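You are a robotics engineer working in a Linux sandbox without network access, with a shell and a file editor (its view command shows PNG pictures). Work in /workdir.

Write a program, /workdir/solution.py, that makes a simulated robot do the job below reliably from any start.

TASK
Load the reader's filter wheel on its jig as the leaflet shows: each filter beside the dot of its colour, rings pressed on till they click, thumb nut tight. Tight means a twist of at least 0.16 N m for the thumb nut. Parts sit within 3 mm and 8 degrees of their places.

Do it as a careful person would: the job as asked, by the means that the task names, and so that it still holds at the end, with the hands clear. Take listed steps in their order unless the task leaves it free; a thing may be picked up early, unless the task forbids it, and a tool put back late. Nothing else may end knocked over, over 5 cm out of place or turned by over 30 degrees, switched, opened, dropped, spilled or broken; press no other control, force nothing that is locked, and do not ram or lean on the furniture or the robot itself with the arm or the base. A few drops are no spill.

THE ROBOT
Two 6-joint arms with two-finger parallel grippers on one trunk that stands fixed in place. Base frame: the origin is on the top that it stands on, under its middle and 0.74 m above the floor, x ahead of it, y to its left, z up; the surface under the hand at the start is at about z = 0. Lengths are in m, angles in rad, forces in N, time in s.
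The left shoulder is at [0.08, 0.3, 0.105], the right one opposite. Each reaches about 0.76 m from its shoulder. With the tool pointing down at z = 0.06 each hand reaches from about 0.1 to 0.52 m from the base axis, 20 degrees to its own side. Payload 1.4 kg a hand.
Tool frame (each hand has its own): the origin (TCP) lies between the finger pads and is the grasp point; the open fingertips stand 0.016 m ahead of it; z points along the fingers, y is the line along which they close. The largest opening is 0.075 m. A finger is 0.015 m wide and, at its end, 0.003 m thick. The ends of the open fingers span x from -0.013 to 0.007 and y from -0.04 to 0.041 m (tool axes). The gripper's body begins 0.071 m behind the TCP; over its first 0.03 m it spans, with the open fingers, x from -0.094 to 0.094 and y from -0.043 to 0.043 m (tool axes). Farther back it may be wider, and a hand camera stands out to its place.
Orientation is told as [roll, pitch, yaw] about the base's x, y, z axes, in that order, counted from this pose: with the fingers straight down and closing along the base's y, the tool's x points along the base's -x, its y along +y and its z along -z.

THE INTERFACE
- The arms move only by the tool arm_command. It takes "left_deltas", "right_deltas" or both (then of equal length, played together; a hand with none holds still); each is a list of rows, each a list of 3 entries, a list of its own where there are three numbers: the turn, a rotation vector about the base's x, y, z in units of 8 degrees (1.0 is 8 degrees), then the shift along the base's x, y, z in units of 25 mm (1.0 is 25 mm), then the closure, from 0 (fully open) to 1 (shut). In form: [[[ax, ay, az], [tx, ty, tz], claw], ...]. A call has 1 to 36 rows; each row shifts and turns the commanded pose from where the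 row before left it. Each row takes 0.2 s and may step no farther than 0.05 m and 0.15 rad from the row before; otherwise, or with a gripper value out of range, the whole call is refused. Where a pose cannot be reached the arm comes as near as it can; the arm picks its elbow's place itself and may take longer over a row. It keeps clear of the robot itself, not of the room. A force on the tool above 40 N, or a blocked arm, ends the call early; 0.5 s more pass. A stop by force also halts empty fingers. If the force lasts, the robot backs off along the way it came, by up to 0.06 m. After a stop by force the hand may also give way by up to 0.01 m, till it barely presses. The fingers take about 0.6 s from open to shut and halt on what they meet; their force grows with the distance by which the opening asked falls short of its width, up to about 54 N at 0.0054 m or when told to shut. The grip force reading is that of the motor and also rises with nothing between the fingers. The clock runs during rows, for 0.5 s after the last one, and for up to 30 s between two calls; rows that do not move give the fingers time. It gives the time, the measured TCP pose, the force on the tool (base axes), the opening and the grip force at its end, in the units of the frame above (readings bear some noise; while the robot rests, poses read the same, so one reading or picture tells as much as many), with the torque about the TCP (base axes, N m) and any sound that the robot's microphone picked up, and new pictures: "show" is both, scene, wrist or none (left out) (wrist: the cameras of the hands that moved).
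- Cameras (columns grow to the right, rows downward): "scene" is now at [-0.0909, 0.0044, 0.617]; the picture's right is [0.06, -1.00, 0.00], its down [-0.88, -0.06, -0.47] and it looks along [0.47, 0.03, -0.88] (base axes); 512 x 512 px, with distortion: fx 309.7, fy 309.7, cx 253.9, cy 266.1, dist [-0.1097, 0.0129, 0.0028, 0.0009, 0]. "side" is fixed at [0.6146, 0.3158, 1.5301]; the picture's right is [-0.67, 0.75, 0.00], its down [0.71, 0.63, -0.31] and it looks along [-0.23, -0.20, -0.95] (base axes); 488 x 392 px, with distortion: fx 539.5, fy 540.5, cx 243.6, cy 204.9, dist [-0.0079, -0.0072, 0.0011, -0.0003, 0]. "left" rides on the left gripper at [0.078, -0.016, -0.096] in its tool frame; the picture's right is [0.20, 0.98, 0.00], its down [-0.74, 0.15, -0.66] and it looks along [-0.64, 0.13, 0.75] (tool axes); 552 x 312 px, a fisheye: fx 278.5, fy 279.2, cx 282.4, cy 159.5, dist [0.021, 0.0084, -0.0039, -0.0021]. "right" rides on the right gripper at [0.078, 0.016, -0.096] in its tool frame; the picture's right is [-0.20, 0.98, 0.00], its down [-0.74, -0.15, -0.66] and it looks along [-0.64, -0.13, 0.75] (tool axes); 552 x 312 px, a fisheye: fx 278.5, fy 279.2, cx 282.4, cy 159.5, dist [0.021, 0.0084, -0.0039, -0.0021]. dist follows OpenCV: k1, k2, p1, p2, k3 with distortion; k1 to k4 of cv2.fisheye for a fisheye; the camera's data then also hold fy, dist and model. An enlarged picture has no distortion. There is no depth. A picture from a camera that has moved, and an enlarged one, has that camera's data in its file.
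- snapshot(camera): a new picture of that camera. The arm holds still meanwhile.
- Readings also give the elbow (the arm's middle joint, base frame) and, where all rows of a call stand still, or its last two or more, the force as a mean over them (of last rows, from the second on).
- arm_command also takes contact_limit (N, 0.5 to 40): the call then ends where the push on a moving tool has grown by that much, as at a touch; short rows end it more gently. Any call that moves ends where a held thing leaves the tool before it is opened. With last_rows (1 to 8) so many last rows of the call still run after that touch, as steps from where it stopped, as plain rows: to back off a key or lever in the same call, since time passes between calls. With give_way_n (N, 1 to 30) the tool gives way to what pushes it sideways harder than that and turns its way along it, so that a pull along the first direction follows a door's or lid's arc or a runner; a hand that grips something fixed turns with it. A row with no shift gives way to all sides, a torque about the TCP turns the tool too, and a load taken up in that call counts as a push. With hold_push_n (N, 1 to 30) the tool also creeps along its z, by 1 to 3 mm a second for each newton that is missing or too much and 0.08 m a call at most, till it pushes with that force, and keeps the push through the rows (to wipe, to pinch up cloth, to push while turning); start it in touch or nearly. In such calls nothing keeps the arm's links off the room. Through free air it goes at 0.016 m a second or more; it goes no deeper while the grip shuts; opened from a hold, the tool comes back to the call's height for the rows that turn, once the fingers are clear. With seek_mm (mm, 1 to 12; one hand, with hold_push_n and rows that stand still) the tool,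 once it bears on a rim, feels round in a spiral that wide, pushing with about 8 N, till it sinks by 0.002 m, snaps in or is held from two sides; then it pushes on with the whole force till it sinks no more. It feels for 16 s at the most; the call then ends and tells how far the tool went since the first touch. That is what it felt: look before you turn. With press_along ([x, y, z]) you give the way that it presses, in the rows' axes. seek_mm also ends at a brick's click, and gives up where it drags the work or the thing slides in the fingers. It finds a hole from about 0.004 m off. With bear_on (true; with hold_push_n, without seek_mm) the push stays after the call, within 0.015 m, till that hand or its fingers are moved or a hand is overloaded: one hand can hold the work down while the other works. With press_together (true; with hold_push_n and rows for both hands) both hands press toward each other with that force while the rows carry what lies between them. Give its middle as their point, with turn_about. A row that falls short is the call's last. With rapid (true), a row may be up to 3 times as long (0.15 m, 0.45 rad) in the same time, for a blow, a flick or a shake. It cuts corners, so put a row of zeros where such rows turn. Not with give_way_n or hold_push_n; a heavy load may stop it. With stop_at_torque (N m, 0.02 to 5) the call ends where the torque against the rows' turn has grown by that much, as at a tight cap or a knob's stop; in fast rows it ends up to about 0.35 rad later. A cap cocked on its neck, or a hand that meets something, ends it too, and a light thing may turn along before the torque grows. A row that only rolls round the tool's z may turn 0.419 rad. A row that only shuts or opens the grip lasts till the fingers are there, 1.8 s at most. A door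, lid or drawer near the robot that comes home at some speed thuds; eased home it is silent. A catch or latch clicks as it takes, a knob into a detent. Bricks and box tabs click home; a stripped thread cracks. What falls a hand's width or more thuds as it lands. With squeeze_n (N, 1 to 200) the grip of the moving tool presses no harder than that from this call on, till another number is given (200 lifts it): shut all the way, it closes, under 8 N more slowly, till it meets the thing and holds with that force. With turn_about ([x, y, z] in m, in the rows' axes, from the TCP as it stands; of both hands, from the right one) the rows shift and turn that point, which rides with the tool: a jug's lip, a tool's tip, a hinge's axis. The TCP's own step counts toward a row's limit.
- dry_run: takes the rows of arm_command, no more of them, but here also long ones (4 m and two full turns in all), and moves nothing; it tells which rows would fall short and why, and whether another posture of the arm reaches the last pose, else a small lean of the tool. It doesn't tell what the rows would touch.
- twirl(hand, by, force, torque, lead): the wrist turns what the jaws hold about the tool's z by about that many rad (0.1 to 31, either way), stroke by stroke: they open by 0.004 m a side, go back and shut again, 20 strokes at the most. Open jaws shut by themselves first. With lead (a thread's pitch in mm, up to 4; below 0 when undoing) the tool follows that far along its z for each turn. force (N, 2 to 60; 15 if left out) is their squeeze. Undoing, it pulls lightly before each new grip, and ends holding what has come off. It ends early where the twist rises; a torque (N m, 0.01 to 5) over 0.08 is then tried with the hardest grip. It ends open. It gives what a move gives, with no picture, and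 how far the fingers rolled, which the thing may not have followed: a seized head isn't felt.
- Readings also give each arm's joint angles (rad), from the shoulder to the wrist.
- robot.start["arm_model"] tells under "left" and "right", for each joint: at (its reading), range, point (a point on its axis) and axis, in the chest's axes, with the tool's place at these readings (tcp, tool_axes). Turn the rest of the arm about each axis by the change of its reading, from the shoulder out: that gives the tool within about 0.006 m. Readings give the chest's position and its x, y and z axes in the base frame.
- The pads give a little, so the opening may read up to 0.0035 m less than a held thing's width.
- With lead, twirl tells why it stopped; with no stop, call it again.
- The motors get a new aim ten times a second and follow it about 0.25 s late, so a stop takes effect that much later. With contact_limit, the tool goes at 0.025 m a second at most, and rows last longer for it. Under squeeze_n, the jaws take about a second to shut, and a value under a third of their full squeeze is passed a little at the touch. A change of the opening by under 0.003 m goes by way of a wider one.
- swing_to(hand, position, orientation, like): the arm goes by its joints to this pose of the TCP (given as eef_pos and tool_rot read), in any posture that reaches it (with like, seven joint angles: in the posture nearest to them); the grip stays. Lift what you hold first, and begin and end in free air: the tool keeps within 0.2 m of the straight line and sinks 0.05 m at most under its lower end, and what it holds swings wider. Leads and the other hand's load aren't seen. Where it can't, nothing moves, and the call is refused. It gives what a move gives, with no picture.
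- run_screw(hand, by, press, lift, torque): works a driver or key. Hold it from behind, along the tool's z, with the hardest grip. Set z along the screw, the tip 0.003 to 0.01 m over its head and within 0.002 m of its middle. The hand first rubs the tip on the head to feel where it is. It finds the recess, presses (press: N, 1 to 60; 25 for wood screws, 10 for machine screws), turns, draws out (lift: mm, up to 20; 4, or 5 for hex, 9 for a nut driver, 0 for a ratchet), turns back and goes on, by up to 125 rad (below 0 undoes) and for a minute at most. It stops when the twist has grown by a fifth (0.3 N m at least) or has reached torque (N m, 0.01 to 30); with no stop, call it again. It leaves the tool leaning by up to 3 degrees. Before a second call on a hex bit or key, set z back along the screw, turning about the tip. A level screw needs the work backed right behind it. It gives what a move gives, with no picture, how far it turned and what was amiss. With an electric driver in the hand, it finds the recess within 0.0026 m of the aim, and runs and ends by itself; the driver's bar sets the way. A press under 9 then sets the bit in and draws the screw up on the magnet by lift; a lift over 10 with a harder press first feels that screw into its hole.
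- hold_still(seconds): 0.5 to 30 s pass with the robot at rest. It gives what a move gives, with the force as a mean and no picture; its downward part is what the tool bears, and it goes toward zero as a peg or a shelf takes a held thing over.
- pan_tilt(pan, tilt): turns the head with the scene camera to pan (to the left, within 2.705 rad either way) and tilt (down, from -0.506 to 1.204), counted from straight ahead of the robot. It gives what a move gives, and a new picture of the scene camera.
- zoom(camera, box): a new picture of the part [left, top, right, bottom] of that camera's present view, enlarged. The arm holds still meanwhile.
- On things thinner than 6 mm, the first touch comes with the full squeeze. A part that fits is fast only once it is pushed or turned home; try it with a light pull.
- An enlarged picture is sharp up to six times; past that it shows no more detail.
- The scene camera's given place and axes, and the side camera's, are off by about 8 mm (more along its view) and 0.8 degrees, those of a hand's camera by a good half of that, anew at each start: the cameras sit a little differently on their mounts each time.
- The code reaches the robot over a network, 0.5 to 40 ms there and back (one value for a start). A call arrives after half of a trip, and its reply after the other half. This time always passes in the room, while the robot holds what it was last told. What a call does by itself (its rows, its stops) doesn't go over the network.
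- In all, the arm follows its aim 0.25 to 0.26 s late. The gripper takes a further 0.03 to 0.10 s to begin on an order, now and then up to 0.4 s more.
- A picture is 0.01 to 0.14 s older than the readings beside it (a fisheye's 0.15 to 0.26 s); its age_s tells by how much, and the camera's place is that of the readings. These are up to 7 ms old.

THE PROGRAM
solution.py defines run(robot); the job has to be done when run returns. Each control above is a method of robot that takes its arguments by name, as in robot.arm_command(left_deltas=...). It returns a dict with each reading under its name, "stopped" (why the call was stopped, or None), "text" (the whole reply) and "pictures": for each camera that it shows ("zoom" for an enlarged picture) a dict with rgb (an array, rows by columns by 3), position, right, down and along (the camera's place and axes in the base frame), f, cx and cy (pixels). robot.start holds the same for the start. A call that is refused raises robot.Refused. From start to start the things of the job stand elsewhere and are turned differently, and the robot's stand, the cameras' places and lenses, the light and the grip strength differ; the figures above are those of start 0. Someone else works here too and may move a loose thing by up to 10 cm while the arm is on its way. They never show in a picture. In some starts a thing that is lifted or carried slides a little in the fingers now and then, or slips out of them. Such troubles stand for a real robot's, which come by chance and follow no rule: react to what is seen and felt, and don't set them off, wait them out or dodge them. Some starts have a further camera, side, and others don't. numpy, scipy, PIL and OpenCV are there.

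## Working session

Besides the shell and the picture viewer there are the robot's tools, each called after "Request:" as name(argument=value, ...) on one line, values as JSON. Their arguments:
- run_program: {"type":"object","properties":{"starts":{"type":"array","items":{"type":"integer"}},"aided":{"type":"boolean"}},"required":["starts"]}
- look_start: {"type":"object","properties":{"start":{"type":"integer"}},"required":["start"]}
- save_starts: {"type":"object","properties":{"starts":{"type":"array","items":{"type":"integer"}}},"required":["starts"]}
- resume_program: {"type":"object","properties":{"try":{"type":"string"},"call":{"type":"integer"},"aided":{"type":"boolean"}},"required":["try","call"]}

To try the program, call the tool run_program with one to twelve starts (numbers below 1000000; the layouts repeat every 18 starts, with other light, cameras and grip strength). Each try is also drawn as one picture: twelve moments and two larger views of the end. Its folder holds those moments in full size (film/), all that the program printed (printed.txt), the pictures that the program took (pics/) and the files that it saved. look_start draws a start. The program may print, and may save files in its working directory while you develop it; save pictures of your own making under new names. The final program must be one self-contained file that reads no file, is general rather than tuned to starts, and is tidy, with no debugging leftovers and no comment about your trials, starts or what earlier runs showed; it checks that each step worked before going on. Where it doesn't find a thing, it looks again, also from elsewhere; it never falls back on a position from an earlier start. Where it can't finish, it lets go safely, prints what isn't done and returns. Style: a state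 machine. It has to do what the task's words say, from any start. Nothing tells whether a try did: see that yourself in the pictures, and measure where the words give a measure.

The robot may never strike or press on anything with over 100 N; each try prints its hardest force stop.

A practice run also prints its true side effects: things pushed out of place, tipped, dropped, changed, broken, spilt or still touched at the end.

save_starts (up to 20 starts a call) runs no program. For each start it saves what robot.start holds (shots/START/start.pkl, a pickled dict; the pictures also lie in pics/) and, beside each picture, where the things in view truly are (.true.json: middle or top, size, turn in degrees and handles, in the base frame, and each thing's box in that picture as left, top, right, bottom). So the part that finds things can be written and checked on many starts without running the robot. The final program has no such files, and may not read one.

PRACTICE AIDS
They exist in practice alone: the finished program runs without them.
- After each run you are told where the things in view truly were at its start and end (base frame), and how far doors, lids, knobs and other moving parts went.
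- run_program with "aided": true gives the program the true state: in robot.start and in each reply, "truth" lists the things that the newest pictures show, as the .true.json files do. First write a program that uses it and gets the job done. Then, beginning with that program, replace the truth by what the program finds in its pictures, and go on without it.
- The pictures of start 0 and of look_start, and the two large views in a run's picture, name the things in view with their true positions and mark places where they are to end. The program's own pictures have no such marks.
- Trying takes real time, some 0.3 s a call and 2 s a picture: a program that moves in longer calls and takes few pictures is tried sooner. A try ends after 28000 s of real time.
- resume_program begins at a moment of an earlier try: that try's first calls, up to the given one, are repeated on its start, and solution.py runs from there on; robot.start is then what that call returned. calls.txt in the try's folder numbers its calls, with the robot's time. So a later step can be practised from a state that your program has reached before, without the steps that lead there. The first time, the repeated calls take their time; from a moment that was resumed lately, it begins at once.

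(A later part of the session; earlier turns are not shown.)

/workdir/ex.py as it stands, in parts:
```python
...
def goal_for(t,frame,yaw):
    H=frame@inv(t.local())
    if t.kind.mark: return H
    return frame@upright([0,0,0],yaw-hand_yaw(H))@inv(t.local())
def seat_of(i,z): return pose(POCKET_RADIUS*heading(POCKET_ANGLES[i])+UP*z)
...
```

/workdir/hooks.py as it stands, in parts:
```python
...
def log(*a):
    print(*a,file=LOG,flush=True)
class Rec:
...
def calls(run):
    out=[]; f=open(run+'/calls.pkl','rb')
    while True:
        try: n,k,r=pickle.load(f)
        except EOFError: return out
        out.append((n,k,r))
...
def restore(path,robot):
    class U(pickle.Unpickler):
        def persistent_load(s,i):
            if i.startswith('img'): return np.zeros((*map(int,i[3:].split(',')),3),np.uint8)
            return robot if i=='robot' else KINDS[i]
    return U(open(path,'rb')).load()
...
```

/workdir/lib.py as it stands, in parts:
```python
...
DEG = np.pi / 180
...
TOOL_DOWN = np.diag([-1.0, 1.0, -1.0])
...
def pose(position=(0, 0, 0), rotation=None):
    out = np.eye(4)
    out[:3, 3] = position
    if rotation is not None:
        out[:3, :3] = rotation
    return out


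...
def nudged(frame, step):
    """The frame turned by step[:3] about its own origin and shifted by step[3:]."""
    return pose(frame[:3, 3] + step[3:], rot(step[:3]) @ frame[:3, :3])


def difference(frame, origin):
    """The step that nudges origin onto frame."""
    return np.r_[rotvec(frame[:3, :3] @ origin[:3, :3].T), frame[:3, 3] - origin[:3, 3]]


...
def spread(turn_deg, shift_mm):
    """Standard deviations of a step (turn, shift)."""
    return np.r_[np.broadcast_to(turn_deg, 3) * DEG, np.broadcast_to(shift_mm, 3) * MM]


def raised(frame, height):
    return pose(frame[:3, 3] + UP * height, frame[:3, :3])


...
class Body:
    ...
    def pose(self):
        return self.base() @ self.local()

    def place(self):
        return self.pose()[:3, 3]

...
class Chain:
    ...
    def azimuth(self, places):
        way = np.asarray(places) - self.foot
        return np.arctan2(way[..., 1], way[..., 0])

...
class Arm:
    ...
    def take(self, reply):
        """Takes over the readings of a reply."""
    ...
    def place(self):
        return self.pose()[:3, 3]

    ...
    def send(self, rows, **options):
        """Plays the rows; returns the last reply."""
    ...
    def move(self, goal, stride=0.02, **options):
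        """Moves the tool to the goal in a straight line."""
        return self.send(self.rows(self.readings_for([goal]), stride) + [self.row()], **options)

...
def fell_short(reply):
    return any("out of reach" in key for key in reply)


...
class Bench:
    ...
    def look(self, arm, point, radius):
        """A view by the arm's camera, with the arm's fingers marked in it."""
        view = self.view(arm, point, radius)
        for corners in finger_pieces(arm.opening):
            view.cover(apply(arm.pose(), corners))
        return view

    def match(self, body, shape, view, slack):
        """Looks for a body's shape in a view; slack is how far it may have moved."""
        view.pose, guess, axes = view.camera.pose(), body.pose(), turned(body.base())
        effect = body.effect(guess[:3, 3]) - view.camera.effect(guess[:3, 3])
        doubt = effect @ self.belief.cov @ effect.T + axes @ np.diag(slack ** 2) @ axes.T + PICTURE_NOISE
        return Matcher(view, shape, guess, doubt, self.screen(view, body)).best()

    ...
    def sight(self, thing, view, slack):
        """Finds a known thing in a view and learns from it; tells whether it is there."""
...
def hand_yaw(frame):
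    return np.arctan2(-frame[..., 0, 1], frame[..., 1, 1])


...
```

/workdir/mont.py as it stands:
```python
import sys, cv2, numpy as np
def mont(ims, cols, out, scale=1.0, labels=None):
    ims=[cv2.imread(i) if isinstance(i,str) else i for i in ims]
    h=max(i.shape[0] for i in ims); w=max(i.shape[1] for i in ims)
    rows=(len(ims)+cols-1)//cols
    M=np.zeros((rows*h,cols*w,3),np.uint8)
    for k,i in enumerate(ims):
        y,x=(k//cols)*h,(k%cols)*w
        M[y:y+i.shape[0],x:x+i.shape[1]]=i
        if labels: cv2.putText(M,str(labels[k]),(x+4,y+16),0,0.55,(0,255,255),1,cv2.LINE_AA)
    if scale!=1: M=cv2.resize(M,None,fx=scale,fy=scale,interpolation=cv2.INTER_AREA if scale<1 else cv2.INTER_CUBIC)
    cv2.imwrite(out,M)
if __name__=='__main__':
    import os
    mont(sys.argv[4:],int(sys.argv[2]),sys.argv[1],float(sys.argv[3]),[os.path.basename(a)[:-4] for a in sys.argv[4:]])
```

View /workdir/tmp/a.png

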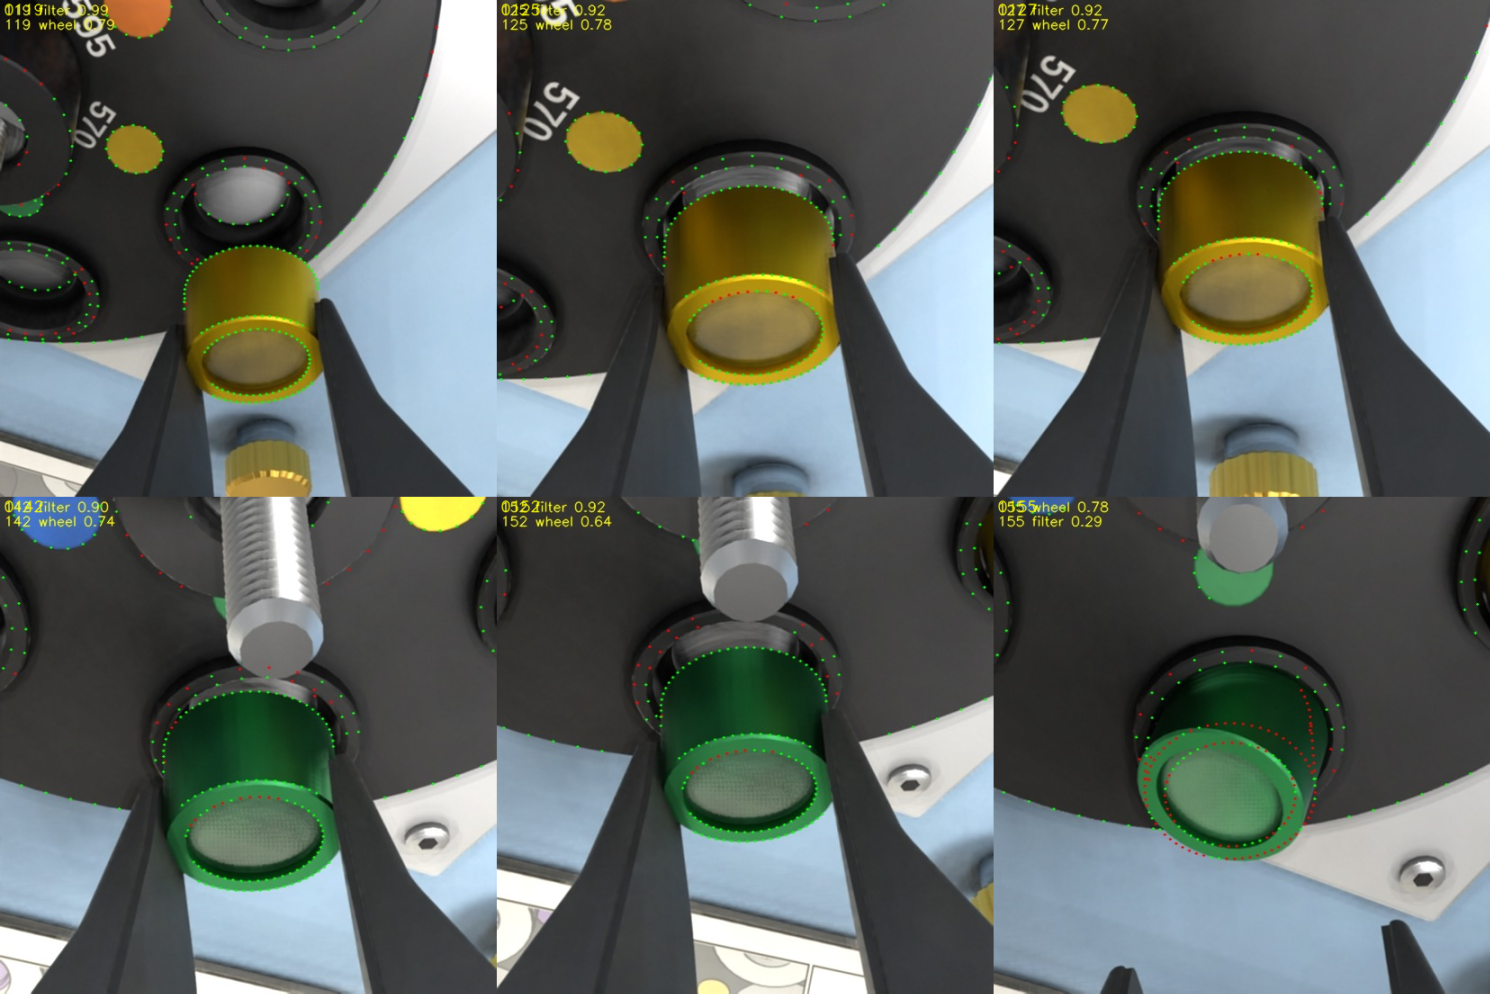

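```bash
cd /workdir && ls runs/011_start0/*.pkl && cat > solution.py <<'E'
import sys
sys.path.insert(0,'/workdir')
from ex import *
def run(robot):
    robot=Rec(robot); robot.n=Rec.count=150; b=restore('/workdir/runs/011_start0/ck150.pkl',robot)
    w=[t for t in b.things if t.kind is WHEEL][0]; a=b.arms[1]; t=[t for t in b.things if t.parent is a][0]; seat=seat_of(3,.003)
    def see():
        v=b.look(a,t.place()+UP*.005,.05); b.sight(t,v,SLIPPED),b.sight(w,v,FIXED)
        e=difference(w.pose()@seat,t.pose()); log('  OFF',e[:2]/DEG,e[3:]*1e3,'q',a.joints/DEG)
    dn=lambda mm:np.r_[0,0,0,0,0,-mm*MM]
    see()
    log('-- plain'); a.send([a.row(dn(2.9))]*4+[a.row()]); see()
    a.send([a.row(dn(-2.9))]*4+[a.row()]); see()
    log('-- stepwise')
    for i in range(6): a.send([a.row(dn(2))]); see()
    a.send([a.row(dn(-2.9))]*4+[a.row()]); see()
    a.move(goal_for(t,raised(w.pose()@seat,.0105),hand_yaw(a.pose()))); see()
    log('-- seek'); r=a.send([a.row()]*4,hold_push_n=8,seek_mm=3,press_along=[0,0,-1]); log(r['text']); see()
E
```

```text
runs/011_start0/calls.pkl
runs/011_start0/ck125.pkl
runs/011_start0/ck130.pkl
runs/011_start0/ck150.pkl
runs/011_start0/ck155.pkl
```

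Request:
resume_program(try="runs/011_start0", call=150)

```text
start 0: the program ran to its end; ended at 258 s after 23 calls; force stops 0; side effects: wheel filter is still touched; picture: runs/012_start0/film.png
truly, at the start (base frame, m): filter wheel middle [0.215, 0.226, 0.013], turned -70.0 degrees; purple filter middle [0.323, -0.171, 0.009], turned -94.0 degrees; blue filter middle [0.172, 0.016, 0.009], turned -176.0 degrees; green filter middle [0.301, -0.293, 0.009], turned -134.0 degrees; yellow filter middle [0.296, -0.218, 0.009], turned -156.0 degrees; orange filter middle [0.179, -0.111, 0.009], turned -31.0 degrees; red filter middle [0.209, -0.055, 0.009], turned -135.0 degrees; dust cover middle [0.475, 0.35, 0.009], turned 66.0 degrees; retaining ring middle [0.406, -0.138, 0.008], turned -6.0 degrees; retaining ring middle [0.397, -0.203, 0.008], turned -101.0 degrees; retaining ring middle [0.416, -0.308, 0.008], turned -70.0 degrees; retaining ring middle [0.488, -0.029, 0.008], turned 19.0 degrees; retaining ring middle [0.466, -0.174, 0.008], turned -5.0 degrees; retaining ring middle [0.564, -0.239, 0.008], turned -28.0 degrees; thumb nut middle [0.479, 0.153, 0.012], turned -127.0 degrees; red sample tube middle [0.268, -0.431, 0.065], turned -90.0 degrees
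truly, at the end (base frame, m): filter wheel middle [0.387, 0.02, 0.027], turned -90.0 degrees; purple filter middle [0.323, -0.171, 0.009], turned -94.0 degrees; blue filter middle [0.172, 0.016, 0.009], turned -176.0 degrees; green filter middle [0.433, 0.046, 0.026], turned -92.0 degrees; yellow filter middle [0.388, 0.072, 0.028], turned -128.0 degrees; orange filter middle [0.179, -0.111, 0.009], turned -31.0 degrees; red filter middle [0.209, -0.055, 0.009], turned -135.0 degrees; dust cover middle [0.475, 0.35, 0.009], turned 66.0 degrees; retaining ring middle [0.406, -0.138, 0.008], turned -6.0 degrees; retaining ring middle [0.397, -0.203, 0.008], turned -101.0 degrees; retaining ring middle [0.488, -0.029, 0.008], turned 19.0 degrees; retaining ring middle [0.466, -0.174, 0.008], turned -5.0 degrees; retaining ring middle [0.564, -0.239, 0.008], turned -28.0 degrees; thumb nut middle [0.479, 0.153, 0.012], turned -127.0 degrees; wheel leaflet middle [0.623, 0.02, 0.133], turned -90.0 degrees
```

```bash
cd /workdir && grep -v "match filter" runs/012_start0/log.txt | cut -c1-420
```

```text
  [151] match wheel share 0.33 n 47 at [382.73  23.22  13.92] d [ 0.16  0.22 -0.21] [ 0.01 -0.55 -0.3 ] rest [ 0.03 -0.01 -0.05]
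  OFF [0.42 0.44] [  0.14  -0.12 -11.  ] q [42.63 56.21 36.9  72.88 90.58  2.69]
-- plain
[152] t=228.5 right rows 5 {} at [424.45  46.14  44.63] yaw 40 lean 15.5 open 23.2 F [1.8 1.3 0. ] M [-0.01, 0.01, 0.02]  
  [153] match wheel share 0.76 n 98 at [383.1   23.21  13.91] d [-0.09  0.03  0.05] [ 0.38 -0.56 -0.32] rest [ 0.  0. -0.]
  OFF [0.19 0.22] [-0.25 -0.42 -1.6 ] q [42.51 55.29 40.91 69.67 90.41  2.41]
[154] t=230.3 right rows 5 {} at [424.08  46.99  56.47] yaw 40 lean 15.7 open 23.2 F [-2.8 -1.8 -0.9] M [-0.01, -0.01, -0.03]  
  [155] match wheel share 0.76 n 108 at [382.44  23.83  14.12] d [0.04 0.19 0.06] [-0.3   0.07 -0.11] rest [-0.01 -0.    0.01]
  OFF [-0.06  0.19] [ -0.44  -0.8  -13.33] q [42.51 56.21 36.61 72.99 90.41  2.41]
-- stepwise
[156] t=231.4 right rows 1 {} at [424.14  46.6   53.71] yaw 40 lean 15.6 open 23.2 F [-4.9 -4.8 -1.6] M [-0.04, -0.05, 0.02]  
  [157] match wheel share 0.78 n 119 at [383.41  24.24  14.88] d [ 0.08 -0.03 -0.03] [0.67 0.48 0.66] rest [0. 0. 0.]
  OFF [0.16 0.39] [ 0.34  0.   -9.81] q [42.51 55.98 37.47 72.42 90.41  2.41]
[158] t=232.4 right rows 1 {} at [423.48  45.76  51.24] yaw 40 lean 15.5 open 23.2 F [6.8 6.9 0.5] M [-0.04, 0.03, -0.02]  
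  [159] match wheel share 0.34 n 47 at [382.35  23.51  13.69] d [-0.09  0.17 -0.14] [-0.39 -0.3  -0.54] rest [-0.05 -0.04  0.05]
  OFF [0.16 0.39] [ 0.46  0.54 -7.93] q [42.4  55.58 38.67 71.62 90.41  2.41]
[160] t=233.5 right rows 1 {} at [423.46  45.94  49.03] yaw 40 lean 15.5 open 23.2 F [-5.4 -5.7 -1.9] M [-0.03, 0.0, -0.03]  
  [161] match wheel share 0.82 n 112 at [382.54  23.35  13.63] d [-0.06  0.06 -0.01] [-0.2  -0.45 -0.6 ] rest [ 0.  0. -0.]
  OFF [0.19 0.37] [ 0.32 -0.03 -6.28] q [42.4  55.69 39.08 71.22 90.41  2.41]
[162] t=234.5 right rows 1 {} at [423.69  46.66  48.48] yaw 40 lean 15.6 open 23.2 F [2.7 1.8 0.7] M [-0.04, 0.02, -0.01]  
  [163] match wheel share 0.76 n 108 at [382.61  23.87  14.51] d [0.03 0.05 0.01] [-0.13  0.03  0.29] rest [-0.01 -0.01  0.02]
  OFF [0.07 0.38] [ 0.13 -0.3  -4.95] q [42.51 55.58 39.59 70.82 90.41  2.41]
[164] t=235.5 right rows 1 {} at [423.95  46.81  45.86] yaw 40 lean 15.6 open 23.2 F [1.3 2.  0.2] M [0.0, 0.02, -0.01]  
  [165] match wheel share 0.74 n 100 at [382.7   23.82  14.27] d [0.   0.03 0.02] [-0.03 -0.02  0.04] rest [-0.   -0.    0.01]
  OFF [0.05 0.38] [-0.06 -0.47 -2.52] q [42.51 55.52 40.22 70.19 90.41  2.41]
[166] t=236.6 right rows 1 {} at [424.05  46.99  44.22] yaw 40 lean 15.6 open 23.2 F [3.  2.8 0.3] M [-0.04, 0.0, -0.02]  
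  [167] match wheel share 0.72 n 97 at [382.63  23.81  14.21] d [0.05 0.04 0.07] [-0.1  -0.03 -0.02] rest [-0. -0.  0.]
  OFF [0.03 0.42] [-0.24 -0.64 -0.93] q [42.51 55.52 40.68 69.79 90.41  2.41]
[168] t=238.4 right rows 5 {} at [423.87  47.01  54.6 ] yaw 40 lean 15.7 open 23.2 F [1.7 1.1 0. ] M [0.02, -0.03, -0.02]  
  [169] match wheel share 0.76 n 111 at [382.7   24.1   14.19] d [0.06 0.04 0.11] [-0.03  0.26 -0.03] rest [ 0.  0. -0.]
  OFF [-0.08  0.36] [ -0.02  -0.44 -11.32] q [42.51 55.98 37.18 72.59 90.41  2.41]
[170] t=239.7 right rows 2 {} at [424.33  46.29  55.09] yaw 40 lean 15.2 open 23.2 F [-2.8 -2.1 -0.7] M [0.01, -0.04, 0.03]  
  [171] match wheel share 0.78 n 112 at [383.35  23.14  14.  ] d [-0.1   0.06 -0.08] [ 0.62 -0.68 -0.22] rest [ 0.01  0.   -0.01]
  OFF [0.48 0.41] [  0.25  -0.4  -11.98] q [42.4  56.89 35.41 73.91 90.3   2.41]
-- seek
[172] t=258.0 right rows 4 {'hold_push_n': 8, 'seek_mm': 3, 'press_along': [0, 0, -1]} at [424.89  44.69  41.33] yaw 40 lean 17.0 open 23.2 F [ 2.2  2.7 10.9] M [-0.06, -0.01, 0.04]  {'the right tool went since the first touch': [0.0004, -0.0001, -0.0002]}
time_s: 258.0
left_eef_pos: [0.101, 0.5364, 0.1988]
left_tool_rot: [0.0, -0.146, 1.394]
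left_wrist_force: [-0.3, -0.6, 0.1]
left_mean force: [0.08, 0.11, 0.02]
left_ft_torque: [-0.02, 0.01, 0.0]
left_opening: 0.075
left_gripper_force: 0.1
left_joint angles: [-1.4, -0.049, 0.0, 1.56, 1.482, 1.571, -0.005]
left_elbow: [0.0597, 0.3085, 0.3688]
right_eef_pos: [0.4322, 0.038, 0.0411]
right_tool_rot: [0.01, -0.271, 0.688]
right_wrist_force: [2.2, 2.7, 10.9]
right_mean force: [-0.5, -0.85, 8.94]
right_ft_torque: [-0.06, -0.01, 0.04]
right_opening: 0.0232
right_gripper_force: 54.2
right_joint angles: [0.733, 0.915, 0.0, 0.824, 1.133, 1.573, 0.044]
right_elbow: [0.2301, -0.146, 0.2666]
right joints allow a turn about the tool's z of: [2.094, -2.094]
the right tool went since the first touch: [0.0004, -0.0001, -0.0002]
chest position: [-0.0001, 0.0, 0.105]
chest axes: [[1.0, 0.0, 0.0002], [0.0, 1.0, 0.0], [-0.0002, 0.0, 1.0]]
head pan, tilt: [0.063, 1.082]
  [173] match wheel share 0.73 n 96 at [383.2   21.98  12.64] d [-0.1  -0.12 -0.22] [ 0.45 -1.85 -1.58] rest [ 0.02  0.01 -0.03]
  OFF [-0.54 -0.43] [-0.8  -0.75  0.41] q [42.   52.43 47.21 64.92 90.13  2.52]
```

```bash
cd /workdir && python3 mont.py tmp/a.png 3 0.7 runs/012_start0/ov/{0151,0153,0173}.jpg; ls runs/012_start0 runs/012_start0/film; tail -5 runs/012_start0/calls.txt
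```

```text
runs/012_start0:
calls.pkl
calls.txt
film
film.png
log.txt
ov
pics
printed.txt
solution.py

runs/012_start0/film:
00_172s.png
01_182s.png
02_182s.png
03_193s.png
04_206s.png
05_206s.png
06_220s.png
07_220s.png
08_231s.png
09_258s.png
10_258s.png
11_258s.png
169 238.4 s zoom
170 239.7 s arm_command
171 239.7 s zoom
172 258.0 s arm_command
173 258.0 s zoom
```

View /workdir/tmp/a.png

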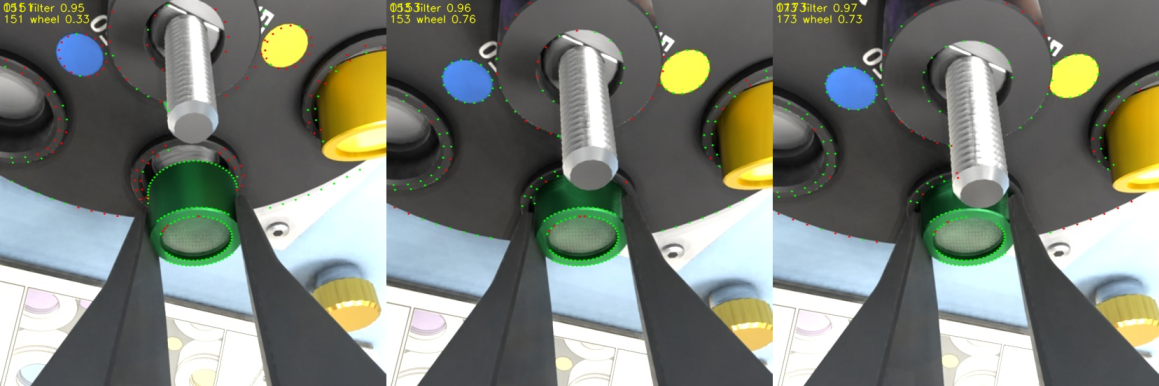

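```bash
cd /workdir && cat > solution.py <<'E'
import sys
sys.path.insert(0,'/workdir')
from ex import *
def run(robot):
    robot=Rec(robot); robot.n=Rec.count=150; b=restore('/workdir/runs/011_start0/ck150.pkl',robot)
    w=[t for t in b.things if t.kind is WHEEL][0]; a=b.arms[1]; t=[t for t in b.things if t.parent is a][0]; seat=seat_of(3,.003)
    import hooks; L=hooks.LOG
    def see():
        hooks.LOG=open('/dev/null','w')
        v=b.look(a,t.place()+UP*.005,.07); m=b.match(w,WHEEL.shape,v,spread(.5,2.5)); hooks.LOG=L
        P=w.pose()@inv(m.pose)@a.pose()   # tool pose by the picture
        log('   read',a.reading[:3,3]*1e3,'seen',P[:3,3]*1e3,'diff',difference(P,a.pose())[:3]/DEG,difference(P,a.pose())[3:]*1e3,'%.2f'%m.share,'q',a.joints/DEG,'F',a.force)
    def wait(s): a.take(robot.hold_still(seconds=s))
    def go(x,y,z,n=1):
        log('GO',x,y,z,n); hooks.LOG=open('/dev/null','w'); a.send([a.row(np.r_[0,0,0,x,y,z]*MM/n)]*n); hooks.LOG=L
        see(); wait(.5); see(); wait(1); see()
    see(); wait(1); see()
    go(0,0,12,4); go(0,0,-2); go(0,0,-2); go(0,0,-2); go(.7,.7,0); go(.7,.7,0); go(-.7,-.7,0); go(-.7,-.7,0); go(.7,-.7,0); go(.7,-.7,0); go(-.7,.7,0); go(-.7,.7,0); go(0,0,0)
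E
```

```text
(no output)
```

Request:
resume_program(try="runs/011_start0", call=150)

```text
start 0: the program ran to its end; ended at 287 s after 81 calls; force stops 0; side effects: wheel filter is still touched; picture: runs/013_start0/film.png
truly, at the start (base frame, m): filter wheel middle [0.215, 0.226, 0.013], turned -70.0 degrees; purple filter middle [0.323, -0.171, 0.009], turned -94.0 degrees; blue filter middle [0.172, 0.016, 0.009], turned -176.0 degrees; green filter middle [0.301, -0.293, 0.009], turned -134.0 degrees; yellow filter middle [0.296, -0.218, 0.009], turned -156.0 degrees; orange filter middle [0.179, -0.111, 0.009], turned -31.0 degrees; red filter middle [0.209, -0.055, 0.009], turned -135.0 degrees; dust cover middle [0.475, 0.35, 0.009], turned 66.0 degrees; retaining ring middle [0.406, -0.138, 0.008], turned -6.0 degrees; retaining ring middle [0.397, -0.203, 0.008], turned -101.0 degrees; retaining ring middle [0.416, -0.308, 0.008], turned -70.0 degrees; retaining ring middle [0.488, -0.029, 0.008], turned 19.0 degrees; retaining ring middle [0.466, -0.174, 0.008], turned -5.0 degrees; retaining ring middle [0.564, -0.239, 0.008], turned -28.0 degrees; thumb nut middle [0.479, 0.153, 0.012], turned -127.0 degrees; red sample tube middle [0.268, -0.431, 0.065], turned -90.0 degrees
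truly, at the end (base frame, m): filter wheel middle [0.387, 0.02, 0.027], turned -91.0 degrees; purple filter middle [0.323, -0.171, 0.009], turned -94.0 degrees; blue filter middle [0.172, 0.016, 0.009], turned -176.0 degrees; green filter middle [0.431, 0.046, 0.044], turned -92.0 degrees; yellow filter middle [0.389, 0.072, 0.028], turned -128.0 degrees; orange filter middle [0.179, -0.111, 0.009], turned -31.0 degrees; red filter middle [0.209, -0.055, 0.009], turned -135.0 degrees; dust cover middle [0.475, 0.35, 0.009], turned 66.0 degrees; retaining ring middle [0.406, -0.138, 0.008], turned -6.0 degrees; retaining ring middle [0.397, -0.203, 0.008], turned -101.0 degrees; retaining ring middle [0.416, -0.308, 0.008], turned -70.0 degrees; retaining ring middle [0.488, -0.029, 0.008], turned 19.0 degrees; retaining ring middle [0.466, -0.174, 0.008], turned -5.0 degrees; retaining ring middle [0.564, -0.239, 0.008], turned -28.0 degrees; thumb nut middle [0.479, 0.153, 0.012], turned -127.0 degrees; wheel leaflet middle [0.623, 0.02, 0.133], turned -90.0 degrees
```

```bash
cd /workdir && cat runs/013_start0/log.txt | cut -c1-420
```

```text
   read [430.   40.1  54.7] seen [423.16  47.45  55.62] diff [0.41 0.02 0.17] [-0.6   1.09  1.28] 0.83 q [42.63 56.21 36.9  72.88 90.58  2.69] F [ 0.1 -0.8 -1.2]
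   read [430.   40.4  55.7] seen [423.16  47.45  55.6 ] diff [0.07 0.01 0.02] [-0.57  0.79  0.22] 0.83 q [42.51 55.81 37.41 72.48 90.3   2.52] F [ 0.  -0.7 -0.5]
GO 0 0 12 4
   read [430.8  40.7  68.6] seen [423.56  47.84  68.47] diff [0.01 0.01 0.03] [-1.02  0.67  0.11] 0.76 q [42.51 58.1  30.08 77.58 90.3   2.52] F [3.8 3.2 1.2]
   read [430.5  40.7  68.1] seen [423.37  47.7   68.12] diff [ 0.04 -0.06  0.02] [-0.88  0.53  0.27] 0.74 q [42.51 58.1  30.19 77.58 90.3   2.52] F [ 0.7 -0.4 -1.1]
   read [430.5  40.7  68.1] seen [423.36  47.71  68.05] diff [ 0.04 -0.05  0.02] [-0.89  0.54  0.2 ] 0.75 q [42.51 58.1  30.19 77.58 90.3   2.52] F [ 0.5 -1.  -0.4]
GO 0 0 -2 1
   read [430.3  40.3  64.9] seen [423.18  47.55  64.41] diff [-0.06 -0.01 -0.  ] [-0.82  0.81 -0.21] 0.78 q [42.51 57.7  31.8  76.49 90.3   2.52] F [3.5 2.2 0.9]
   read [430.3  40.3  64.9] seen [423.18  47.55  64.45] diff [-0.06  0.01  0.  ] [-0.82  0.81 -0.17] 0.78 q [42.51 57.7  31.8  76.49 90.3   2.52] F [ 2.1  1.7 -1. ]
   read [430.3  40.3  64.9] seen [423.17  47.54  64.51] diff [-0.06  0.    0.01] [-0.83  0.81 -0.11] 0.79 q [42.51 57.7  31.8  76.49 90.3   2.52] F [1.8 1.6 0.7]
GO 0 0 -2 1
   read [429.9  39.8  62.7] seen [422.8   47.25  62.1 ] diff [-0.02  0.05  0.03] [-0.75  1.04 -0.3 ] 0.74 q [42.51 57.12 33.4  75.57 90.3   2.52] F [2.4 1.9 0.6]
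   read [429.9  39.8  62.6] seen [422.8   47.25  62.14] diff [-0.02  0.04  0.03] [-0.76  1.03 -0.17] 0.74 q [42.51 57.12 33.4  75.57 90.3   2.52] F [2.4 2.1 0.1]
   read [429.9  39.8  62.7] seen [422.78  47.24  62.21] diff [-0.02  0.05  0.04] [-0.78  1.03 -0.2 ] 0.75 q [42.51 57.12 33.4  75.57 90.3   2.52] F [ 1.9  1.1 -0.5]
GO 0 0 -2 1
   read [430.   40.1  61.3] seen [422.91  47.26  61.16] diff [-0.02  0.03 -0.07] [-0.7   0.75  0.13] 0.76 q [42.51 57.01 33.69 75.17 90.3   2.52] F [-1.2 -1.8 -1.1]
   read [430.1  40.1  61.5] seen [423.01  47.37  61.47] diff [-0.   -0.03 -0.06] [-0.68  0.85  0.23] 0.77 q [42.51 57.01 33.69 75.17 90.3   2.52] F [-0.4  0.4 -1.6]
   read [430.1  40.1  61.6] seen [423.04  47.41  61.51] diff [ 0.01 -0.04 -0.05] [-0.65  0.89  0.17] 0.76 q [42.51 57.01 33.69 75.17 90.3   2.52] F [-0.6 -0.4 -0.2]
GO 0.7 0.7 0 1
   read [431.1  41.1  62.3] seen [423.9   48.24  62.28] diff [-0.   -0.03 -0.02] [-0.76  0.71  0.24] 0.78 q [42.51 57.3  33.12 75.4  90.3   2.52] F [-2.9 -1.5 -1.3]
   read [431.1  41.1  62.3] seen [423.92  48.26  62.27] diff [-0.   -0.02 -0.01] [-0.74  0.73  0.22] 0.78 q [42.51 57.3  33.12 75.4  90.3   2.52] F [-2.2 -0.9 -0.5]
   read [431.1  41.1  62.3] seen [423.92  48.27  62.26] diff [-0.01 -0.04 -0.01] [-0.74  0.74  0.21] 0.76 q [42.51 57.3  33.12 75.4  90.3   2.52] F [-1.9 -1.6 -0.3]
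GO 0.7 0.7 0 1
   read [431.1  42.   62.7] seen [424.29  48.62  62.62] diff [-0.   -0.03 -0.12] [-0.36  0.17  0.17] 0.79 q [42.51 57.7  32.31 75.8  90.3   2.52] F [-1.3 -2.2 -0.5]
   read [431.1  42.   62.7] seen [424.32  48.64  62.56] diff [ 0.03 -0.01 -0.13] [-0.32  0.19  0.11] 0.80 q [42.51 57.7  32.31 75.8  90.3   2.52] F [-3.4 -1.6 -0.4]
   read [431.1  42.   62.7] seen [424.3   48.69  62.59] diff [-0.01 -0.04 -0.12] [-0.35  0.25  0.14] 0.80 q [42.51 57.7  32.31 75.8  90.3   2.52] F [-1.7 -2.1 -1.4]
GO -0.7 -0.7 0 1
   read [431.1  42.   62.7] seen [424.29  48.71  62.59] diff [-0.02 -0.04 -0.12] [-0.36  0.27  0.14] 0.79 q [42.51 57.7  32.31 75.8  90.3   2.52] F [-1.4 -1.1 -1.2]
   read [431.1  42.   62.7] seen [424.28  48.72  62.59] diff [-0.02 -0.04 -0.13] [-0.36  0.28  0.14] 0.79 q [42.51 57.7  32.31 75.8  90.3   2.52] F [-1.1 -1.5 -1.3]
   read [431.1  42.   62.7] seen [424.29  48.77  62.55] diff [-0.01 -0.05 -0.13] [-0.36  0.32  0.1 ] 0.79 q [42.51 57.7  32.31 75.8  90.3   2.52] F [-1.6 -0.7 -0.3]
GO -0.7 -0.7 0 1
   read [430.1  40.3  61.1] seen [422.97  47.55  60.61] diff [-0.05  0.1   0.02] [-0.66  0.82 -0.23] 0.77 q [42.51 57.12 33.69 75.17 90.3   2.52] F [2.7 2.4 0.4]
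   read [430.1  40.3  61.1] seen [422.96  47.55  60.63] diff [0.   0.04 0.03] [-0.67  0.82 -0.2 ] 0.79 q [42.51 57.12 33.69 75.17 90.3   2.52] F [2.2 2.3 0.2]
   read [430.1  40.3  61.1] seen [422.94  47.55  60.71] diff [-0.04  0.08  0.03] [-0.69  0.82 -0.12] 0.78 q [42.51 57.12 33.69 75.17 90.3   2.52] F [ 2.5  1.3 -0.8]
GO 0.7 -0.7 0 1
   read [430.5  39.9  61. ] seen [422.94  47.56  60.77] diff [-0.01  0.03  0.03] [-1.09  1.22  0.03] 0.78 q [42.4  57.12 33.58 75.29 90.3   2.52] F [ 1.2  0.1 -0.1]
   read [430.6  39.9  61.1] seen [422.96  47.55  60.84] diff [-0.05  0.07  0.01] [-1.15  1.2  -0.01] 0.79 q [42.4  57.12 33.58 75.29 90.3   2.52] F [ 0.5 -0.4  0.2]
   read [430.6  39.9  61.2] seen [422.98  47.54  60.92] diff [-0.03  0.07  0.01] [-1.13  1.2  -0.03] 0.75 q [42.4  57.12 33.58 75.29 90.3   2.52] F [0.1 0.9 0. ]
GO 0.7 -0.7 0 1
   read [431.3  39.3  61.1] seen [423.16  47.61  61.21] diff [-0.05  0.    0.06] [-1.64  1.87  0.35] 0.73 q [42.28 57.18 33.52 75.29 90.18  2.41] F [ 0.1 -0.7 -1.4]
   read [431.3  39.3  61.3] seen [423.31  47.54  61.21] diff [-0.04 -0.01  0.17] [-1.48  1.8   0.14] 0.75 q [42.28 57.18 33.52 75.29 90.3   2.41] F [-0.6 -0.7 -0.7]
   read [431.3  39.3  61.3] seen [423.39  47.5   61.25] diff [ 0.   -0.02  0.18] [-1.41  1.76  0.19] 0.77 q [42.28 57.18 33.52 75.29 90.3   2.41] F [-0.7  0.6 -1.2]
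GO -0.7 0.7 0 1
   read [431.3  40.1  62. ] seen [423.74  47.75  62.1 ] diff [0.01 0.06 0.04] [-1.01  1.19  0.33] 0.74 q [42.4  57.18 33.29 75.4  90.3   2.41] F [-1.8 -0.3 -0.4]
   read [431.3  40.1  62.1] seen [423.75  47.75  62.21] diff [-0.03  0.07  0.05] [-1.01  1.18  0.34] 0.74 q [42.4  57.18 33.29 75.4  90.3   2.41] F [-1.1 -0.7 -1. ]
   read [431.3  40.1  62.1] seen [423.78  47.75  62.22] diff [-0.01  0.05  0.04] [-0.98  1.18  0.35] 0.73 q [42.4  57.18 33.29 75.4  90.3   2.41] F [-1.7 -0.8 -0.6]
GO -0.7 0.7 0 1
   read [430.3  40.7  61.6] seen [423.52  47.53  61.32] diff [-0.02  0.07 -0.07] [-0.2   0.37 -0.04] 0.76 q [42.51 57.12 33.58 75.17 90.3   2.41] F [ 1.3  0.8 -0.4]
   read [430.3  40.7  61.6] seen [423.49  47.56  61.31] diff [-0.03  0.04 -0.08] [-0.23  0.39 -0.06] 0.75 q [42.51 57.12 33.58 75.17 90.3   2.41] F [1.  0.3 0.1]
   read [430.2  40.7  61.6] seen [423.46  47.57  61.36] diff [-0.06  0.05 -0.08] [-0.16  0.4  -0.01] 0.74 q [42.51 57.12 33.58 75.17 90.3   2.41] F [1.  1.  0.1]
GO 0 0 0 1
   read [430.2  40.7  61.6] seen [423.45  47.58  61.35] diff [-0.05  0.06 -0.08] [-0.17  0.41 -0.01] 0.76 q [42.51 57.12 33.58 75.17 90.3   2.41] F [ 1.1  0.  -0.2]
   read [430.2  40.7  61.7] seen [423.43  47.58  61.37] diff [-0.06  0.06 -0.08] [-0.19  0.42 -0.1 ] 0.75 q [42.51 57.12 33.58 75.17 90.3   2.41] F [ 1.3  1.  -0.3]
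   read [430.2  40.7  61.7] seen [423.4   47.59  61.39] diff [-0.06  0.05 -0.08] [-0.22  0.42 -0.07] 0.75 q [42.51 57.12 33.58 75.17 90.3   2.41] F [1.3 0.4 0.2]
```

```bash
cd /workdir && cat > c3.py <<'E'
from hooks import *
import sys
def rd(r,s): return pose(r[s+'_eef_pos'],Rotation.from_euler('xyz',r[s+'_tool_rot']).as_matrix()@TOOL_DOWN)
for run in sys.argv[1:]:
    C=calls(run); print(run)
    cmd={s:rd(C[0][2],s) for s in ('left','right')}; last=dict(cmd)
    for n,k,r in C[1:]:
        if n!='arm_command': continue
        for s in cmd:
            if s+'_deltas' in k:
                rel=last[s]
                for row in k[s+'_deltas']:
                    st=np.r_[np.array(row[0])*8*DEG,np.array(row[1])*.025]; cmd[s]=nudged(cmd[s],st); rel=nudged(rel,st)
                R=rd(r,s); e=difference(R,cmd[s]); d=difference(R,rel)
                print(s[0],'%2d'%len(k[s+'_deltas']),'cum',e[:3]/DEG,e[3:]*1e3,' rel',d[3:]*1e3,(r['stopped'] or '')[:10],fell_short(r) or '')
                if r['stopped'] or fell_short(r): cmd[s]=R
                last[s]=R
E
python3 c3.py runs/010_start0 runs/011_start0
```

```text
runs/010_start0
l  2 cum [-0.11 -0.   -0.02] [-0.1 -0.7  0.3]  rel [-0.1 -0.7  0.3]  
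l  4 cum [ 0. -0. -0.] [ 0.21 -0.6  -0.5 ]  rel [ 0.31  0.1  -0.8 ]  
l  2 cum [-0.11 -0.12 -0.02] [ 0.31 -0.6   0.1 ]  rel [0.1 0.  0.6]  
l 13 cum [0.32 0.05 0.24] [ 0.55  0.83 -0.82]  rel [ 0.24  1.43 -0.92]  
l 18 cum [-0.14  0.1  -0.28] [-0.18 -1.06  0.87]  rel [-0.73 -1.89  1.68]  
l 33 cum [ 0.09  0.14 -0.07] [ 0.09 -1.4   0.41]  rel [ 0.27 -0.35 -0.46]  
l 19 cum [-0.1   0.16 -0.26] [-0.27 -0.81 -0.66]  rel [-0.36  0.6  -1.08]  
l 11 cum [-0.05  0.37 -0.16] [-0.7  -1.08  0.42]  rel [-0.43 -0.27  1.08]  
l  5 cum [ 0.06 -0.41  0.16] [-0.29 -0.79  2.75]  rel [0.41 0.29 2.33]  
l 19 cum [0.   0.4  0.23] [-1.27 -1.07 -0.16]  rel [-0.98 -0.28 -2.9 ]  
l 19 cum [-0.05  0.08 -0.15] [-0.51 -0.86  1.07]  rel [0.76 0.21 1.23]  
l 13 cum [-0.17 -0.03 -0.07] [ 0.03 -0.79  0.55]  rel [ 0.54  0.06 -0.52]  
l 17 cum [-0.03 -0.29 -0.19] [-0.19 -0.87  0.56]  rel [-0.22 -0.07  0.01]  
l 19 cum [-0.28 -0.17  0.01] [-0.45 -1.26  1.34]  rel [-0.25 -0.39  0.78]  
l 28 cum [ 0.07 -0.31 -0.08] [-0.63 -0.54  0.53]  rel [-0.18  0.72 -0.82]  
r 23 cum [0.11 0.09 0.02] [-0.3 -0.7  0. ]  rel [-0.3 -0.7  0. ]  
r 14 cum [ 0.26  0.1  -0.21] [-0.43 -0.05  0.01]  rel [-0.13  0.65  0.01]  
r  7 cum [ 0.06 -0.06 -0.08] [-2.02  0.11 -0.08]  rel [-1.59  0.16 -0.09]  
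r 16 cum [ 0.09  0.11 -0.24] [-0.15  0.27  0.02]  rel [1.87 0.16 0.09]  
r 17 cum [-0.22 -0.1   0.29] [-0.97 -1.    0.41]  rel [-0.82 -1.27  0.39]  
r 11 cum [-0.05 -0.12 -0.17] [-0.43 -0.51 -0.2 ]  rel [ 0.54  0.49 -0.61]  
r  6 cum [-0.03 -0.01 -0.22] [-0.31 -0.45  0.39]  rel [0.12 0.06 0.59]  
r 17 cum [-0.06  0.13 -0.16] [-0.48  0.01  0.78]  rel [-0.16  0.46  0.39]  
r 17 cum [-0.14 -0.19 -0.25] [-0.1  -0.35  0.91]  rel [ 0.38 -0.36  0.13]  
r 13 cum [-0.02  0.13 -0.09] [-0.42  0.18  0.42]  rel [-0.32  0.54 -0.49]  
r  6 cum [ 0.11 -0.09 -0.16] [-0.42  0.17  0.3 ]  rel [ 0.   -0.01 -0.12]  
r 18 cum [-0.09  0.02 -0.09] [-0.35  0.07  1.07]  rel [ 0.07 -0.1   0.77]  
r 18 cum [ 0.1  -0.01  0.19] [-0.81  0.05  0.73]  rel [-0.46 -0.02 -0.34]  
runs/011_start0
r  9 cum [-0.11  0.06 -0.3 ] [ 1.08 -0.2  -0.38]  rel [ 1.08 -0.2  -0.38]  
r  6 cum [-0.09  0.07 -0.23] [ 0.2  -0.72  0.55]  rel [-0.88 -0.51  0.92]  
r  5 cum [-0.17  0.29  0.03] [ 0.95 -0.47  0.36]  rel [ 0.75  0.24 -0.19]  
r  2 cum [-0.28  0.25 -0.06] [ 0.85 -0.67  0.06]  rel [-0.1 -0.2 -0.3]  
r  5 cum [-0.27  0.38  0.01] [ 0.49 -0.61 -1.28]  rel [-0.36  0.06 -1.34]  
r 33 cum [-0.13 -0.06 -0.1 ] [-0.08 -0.87 -2.19]  rel [-0.57 -0.26 -0.91]  
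r  3 cum [-0.3   0.06 -0.14] [ 0.12 -0.59 -1.08]  rel [0.2  0.27 1.11]  
r  2 cum [-0.43  0.25 -0.19] [-0.35 -1.12 -1.65]  rel [-0.47 -0.52 -0.57]  
r  2 cum [-0.63  0.14  0.02] [-1.11 -0.64 -2.13]  rel [-0.76  0.48 -0.49]  
r  5 cum [-0.89  0.01  0.08] [-1.22 -0.9   7.69]  rel [-0.12 -0.26  9.83] stopped in 
r  2 cum [ 0.12 -0.03  0.01] [0.5 0.4 1.5]  rel [0.5 0.4 1.5]  
r  5 cum [ 0.66 -0.13  0.03] [1.08 0.09 1.7 ]  rel [ 0.58 -0.31  0.2 ]  
r 30 cum [ 0.21 -0.33  0.03] [0.68 0.75 1.2 ]  rel [-0.4   0.66 -0.5 ]  
r  6 cum [ 0.11 -0.73  0.04] [1.67 0.77 1.65]  rel [0.99 0.02 0.45]  
r  5 cum [ 0.05 -0.46  0.06] [1.28 0.5  1.5 ]  rel [-0.39 -0.26 -0.15]  
r  2 cum [ 0.05 -0.46  0.06] [1.28 0.5  1.5 ]  rel [0. 0. 0.]  
r  5 cum [ 0.05 -0.32  0.06] [1.01 1.17 0.28]  rel [-0.27  0.66 -1.21]  
r 31 cum [0.32 0.22 0.12] [ 1.07 -0.39  0.27]  rel [ 0.06 -1.55 -0.01]  
r  4 cum [ 0.52  0.05 -0.05] [ 0.74 -0.45  2.26]  rel [-0.32 -0.06  1.98]  
r  2 cum [ 0.48 -0.06 -0.12] [ 1.57 -0.06  2.09]  rel [ 0.83  0.39 -0.17]  
r  2 cum [ 0.28  0.01 -0.17] [ 1.66  0.61 -0.08]  rel [ 0.08  0.67 -2.17]  
r  2 cum [ 0.18  0.04 -0.32] [ 1.26 -0.06 -0.52]  rel [-0.4  -0.66 -0.44]  
r  2 cum [ 0.24 -0.1  -0.24] [ 1.18 -0.15 -0.17]  rel [-0.08 -0.09  0.36]  
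r  5 cum [ 0.47 -0.49 -0.17] [ 1.85  0.7  10.24]  rel [ 0.67  0.85 10.41] stopped in 
r  2 cum [0. 0. 0.] [-0.3 -0.1 -0.2]  rel [-0.3 -0.1 -0.2]  
r  5 cum [ 0.22 -0.26  0.  ] [-0.17  0.08  0.54]  rel [0.13 0.18 0.74]  
```

```bash
cd /workdir && cat > solution.py <<'E'
import sys
sys.path.insert(0,'/workdir')
from ex import *
def run(robot):
    robot=Rec(robot); robot.n=Rec.count=150; b=restore('/workdir/runs/011_start0/ck150.pkl',robot)
    w=[t for t in b.things if t.kind is WHEEL][0]; a=b.arms[1]; t=[t for t in b.things if t.parent is a][0]; seat=seat_of(3,.003)
    import hooks; L=hooks.LOG; hooks.DRAW=False
    A=rot(UP*a.chain.azimuth(a.place())); P0=a.pose(); cmd=np.zeros(3)
    def see():
        hooks.LOG=open('/dev/null','w')
        v=b.look(a,t.place()+UP*.005,.07); m=b.match(w,WHEEL.shape,v,spread(.5,2.5)); hooks.LOG=L
        P=w.pose()@inv(m.pose)@a.pose()
        f=lambda d:(A.T@d[3:]*1e3).round(1)
        log('cmd',cmd,'read-cmd',f(difference(a.pose(),P0))-cmd,'seen-cmd',f(difference(P,P0))-cmd,'seen-read',A.T@difference(P,a.pose())[:3]/DEG,f(difference(P,a.pose())),'%.2f'%m.share)
    def go(*moves):
        rows=[]
        for x,y,z,n in moves: rows+=[a.row(np.r_[0,0,0,A@[x,y,z]]*MM/n)]*n; cmd[:]+=(x,y,z)
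        hooks.LOG=open('/dev/null','w'); a.send(rows+[a.row()]*2); hooks.LOG=L
        see()
    go((0,0,25,3))
    for s in (1,)*5+(-1,)*8+(1,)*6: go((0,s,0,1))
    log('long')
    for s in (15,-15,-15,15,30,-30): go((0,s,0,1))
    log('same side')
    for s in (0,0,1,-1,.5,.5,-1,0): go((0,-5,0,1),(0,0,0,1),(0,5+s,0,3))
    log('vertical')
    for s in (-10,-10,10,10,-20,20): go((0,0,s,3))
    log('radial')
    for s in (1,1,1,-1,-1,-1,10,-10): go((s,0,0,1))
E
```

```text
(no output)
```

Request:
resume_program(try="runs/011_start0", call=150)

```text
start 0: the program ran to its end; ended at 303 s after 96 calls; force stops 0; side effects: wheel filter is still touched; picture: runs/014_start0/film.png
truly, at the start (base frame, m): filter wheel middle [0.215, 0.226, 0.013], turned -70.0 degrees; purple filter middle [0.323, -0.171, 0.009], turned -94.0 degrees; blue filter middle [0.172, 0.016, 0.009], turned -176.0 degrees; green filter middle [0.301, -0.293, 0.009], turned -134.0 degrees; yellow filter middle [0.296, -0.218, 0.009], turned -156.0 degrees; orange filter middle [0.179, -0.111, 0.009], turned -31.0 degrees; red filter middle [0.209, -0.055, 0.009], turned -135.0 degrees; dust cover middle [0.475, 0.35, 0.009], turned 66.0 degrees; retaining ring middle [0.406, -0.138, 0.008], turned -6.0 degrees; retaining ring middle [0.397, -0.203, 0.008], turned -101.0 degrees; retaining ring middle [0.416, -0.308, 0.008], turned -70.0 degrees; retaining ring middle [0.488, -0.029, 0.008], turned 19.0 degrees; retaining ring middle [0.466, -0.174, 0.008], turned -5.0 degrees; retaining ring middle [0.564, -0.239, 0.008], turned -28.0 degrees; thumb nut middle [0.479, 0.153, 0.012], turned -127.0 degrees; red sample tube middle [0.268, -0.431, 0.065],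 turned -90.0 degrees
truly, at the end (base frame, m): filter wheel middle [0.387, 0.02, 0.027], turned -91.0 degrees; purple filter middle [0.323, -0.171, 0.009], turned -94.0 degrees; blue filter middle [0.172, 0.016, 0.009], turned -176.0 degrees; green filter middle [0.421, 0.041, 0.06], turned -91.0 degrees; yellow filter middle [0.389, 0.072, 0.028], turned -128.0 degrees; orange filter middle [0.179, -0.111, 0.009], turned -31.0 degrees; red filter middle [0.209, -0.055, 0.009], turned -135.0 degrees; dust cover middle [0.475, 0.35, 0.009], turned 66.0 degrees; retaining ring middle [0.406, -0.138, 0.008], turned -6.0 degrees; retaining ring middle [0.397, -0.203, 0.008], turned -101.0 degrees; retaining ring middle [0.416, -0.308, 0.008], turned -70.0 degrees; retaining ring middle [0.488, -0.029, 0.008], turned 19.0 degrees; retaining ring middle [0.466, -0.174, 0.008], turned -5.0 degrees; retaining ring middle [0.564, -0.239, 0.008], turned -28.0 degrees; thumb nut middle [0.479, 0.153, 0.012], turned -127.0 degrees; wheel leaflet middle [0.623, 0.02, 0.133], turned -90.0 degrees
```

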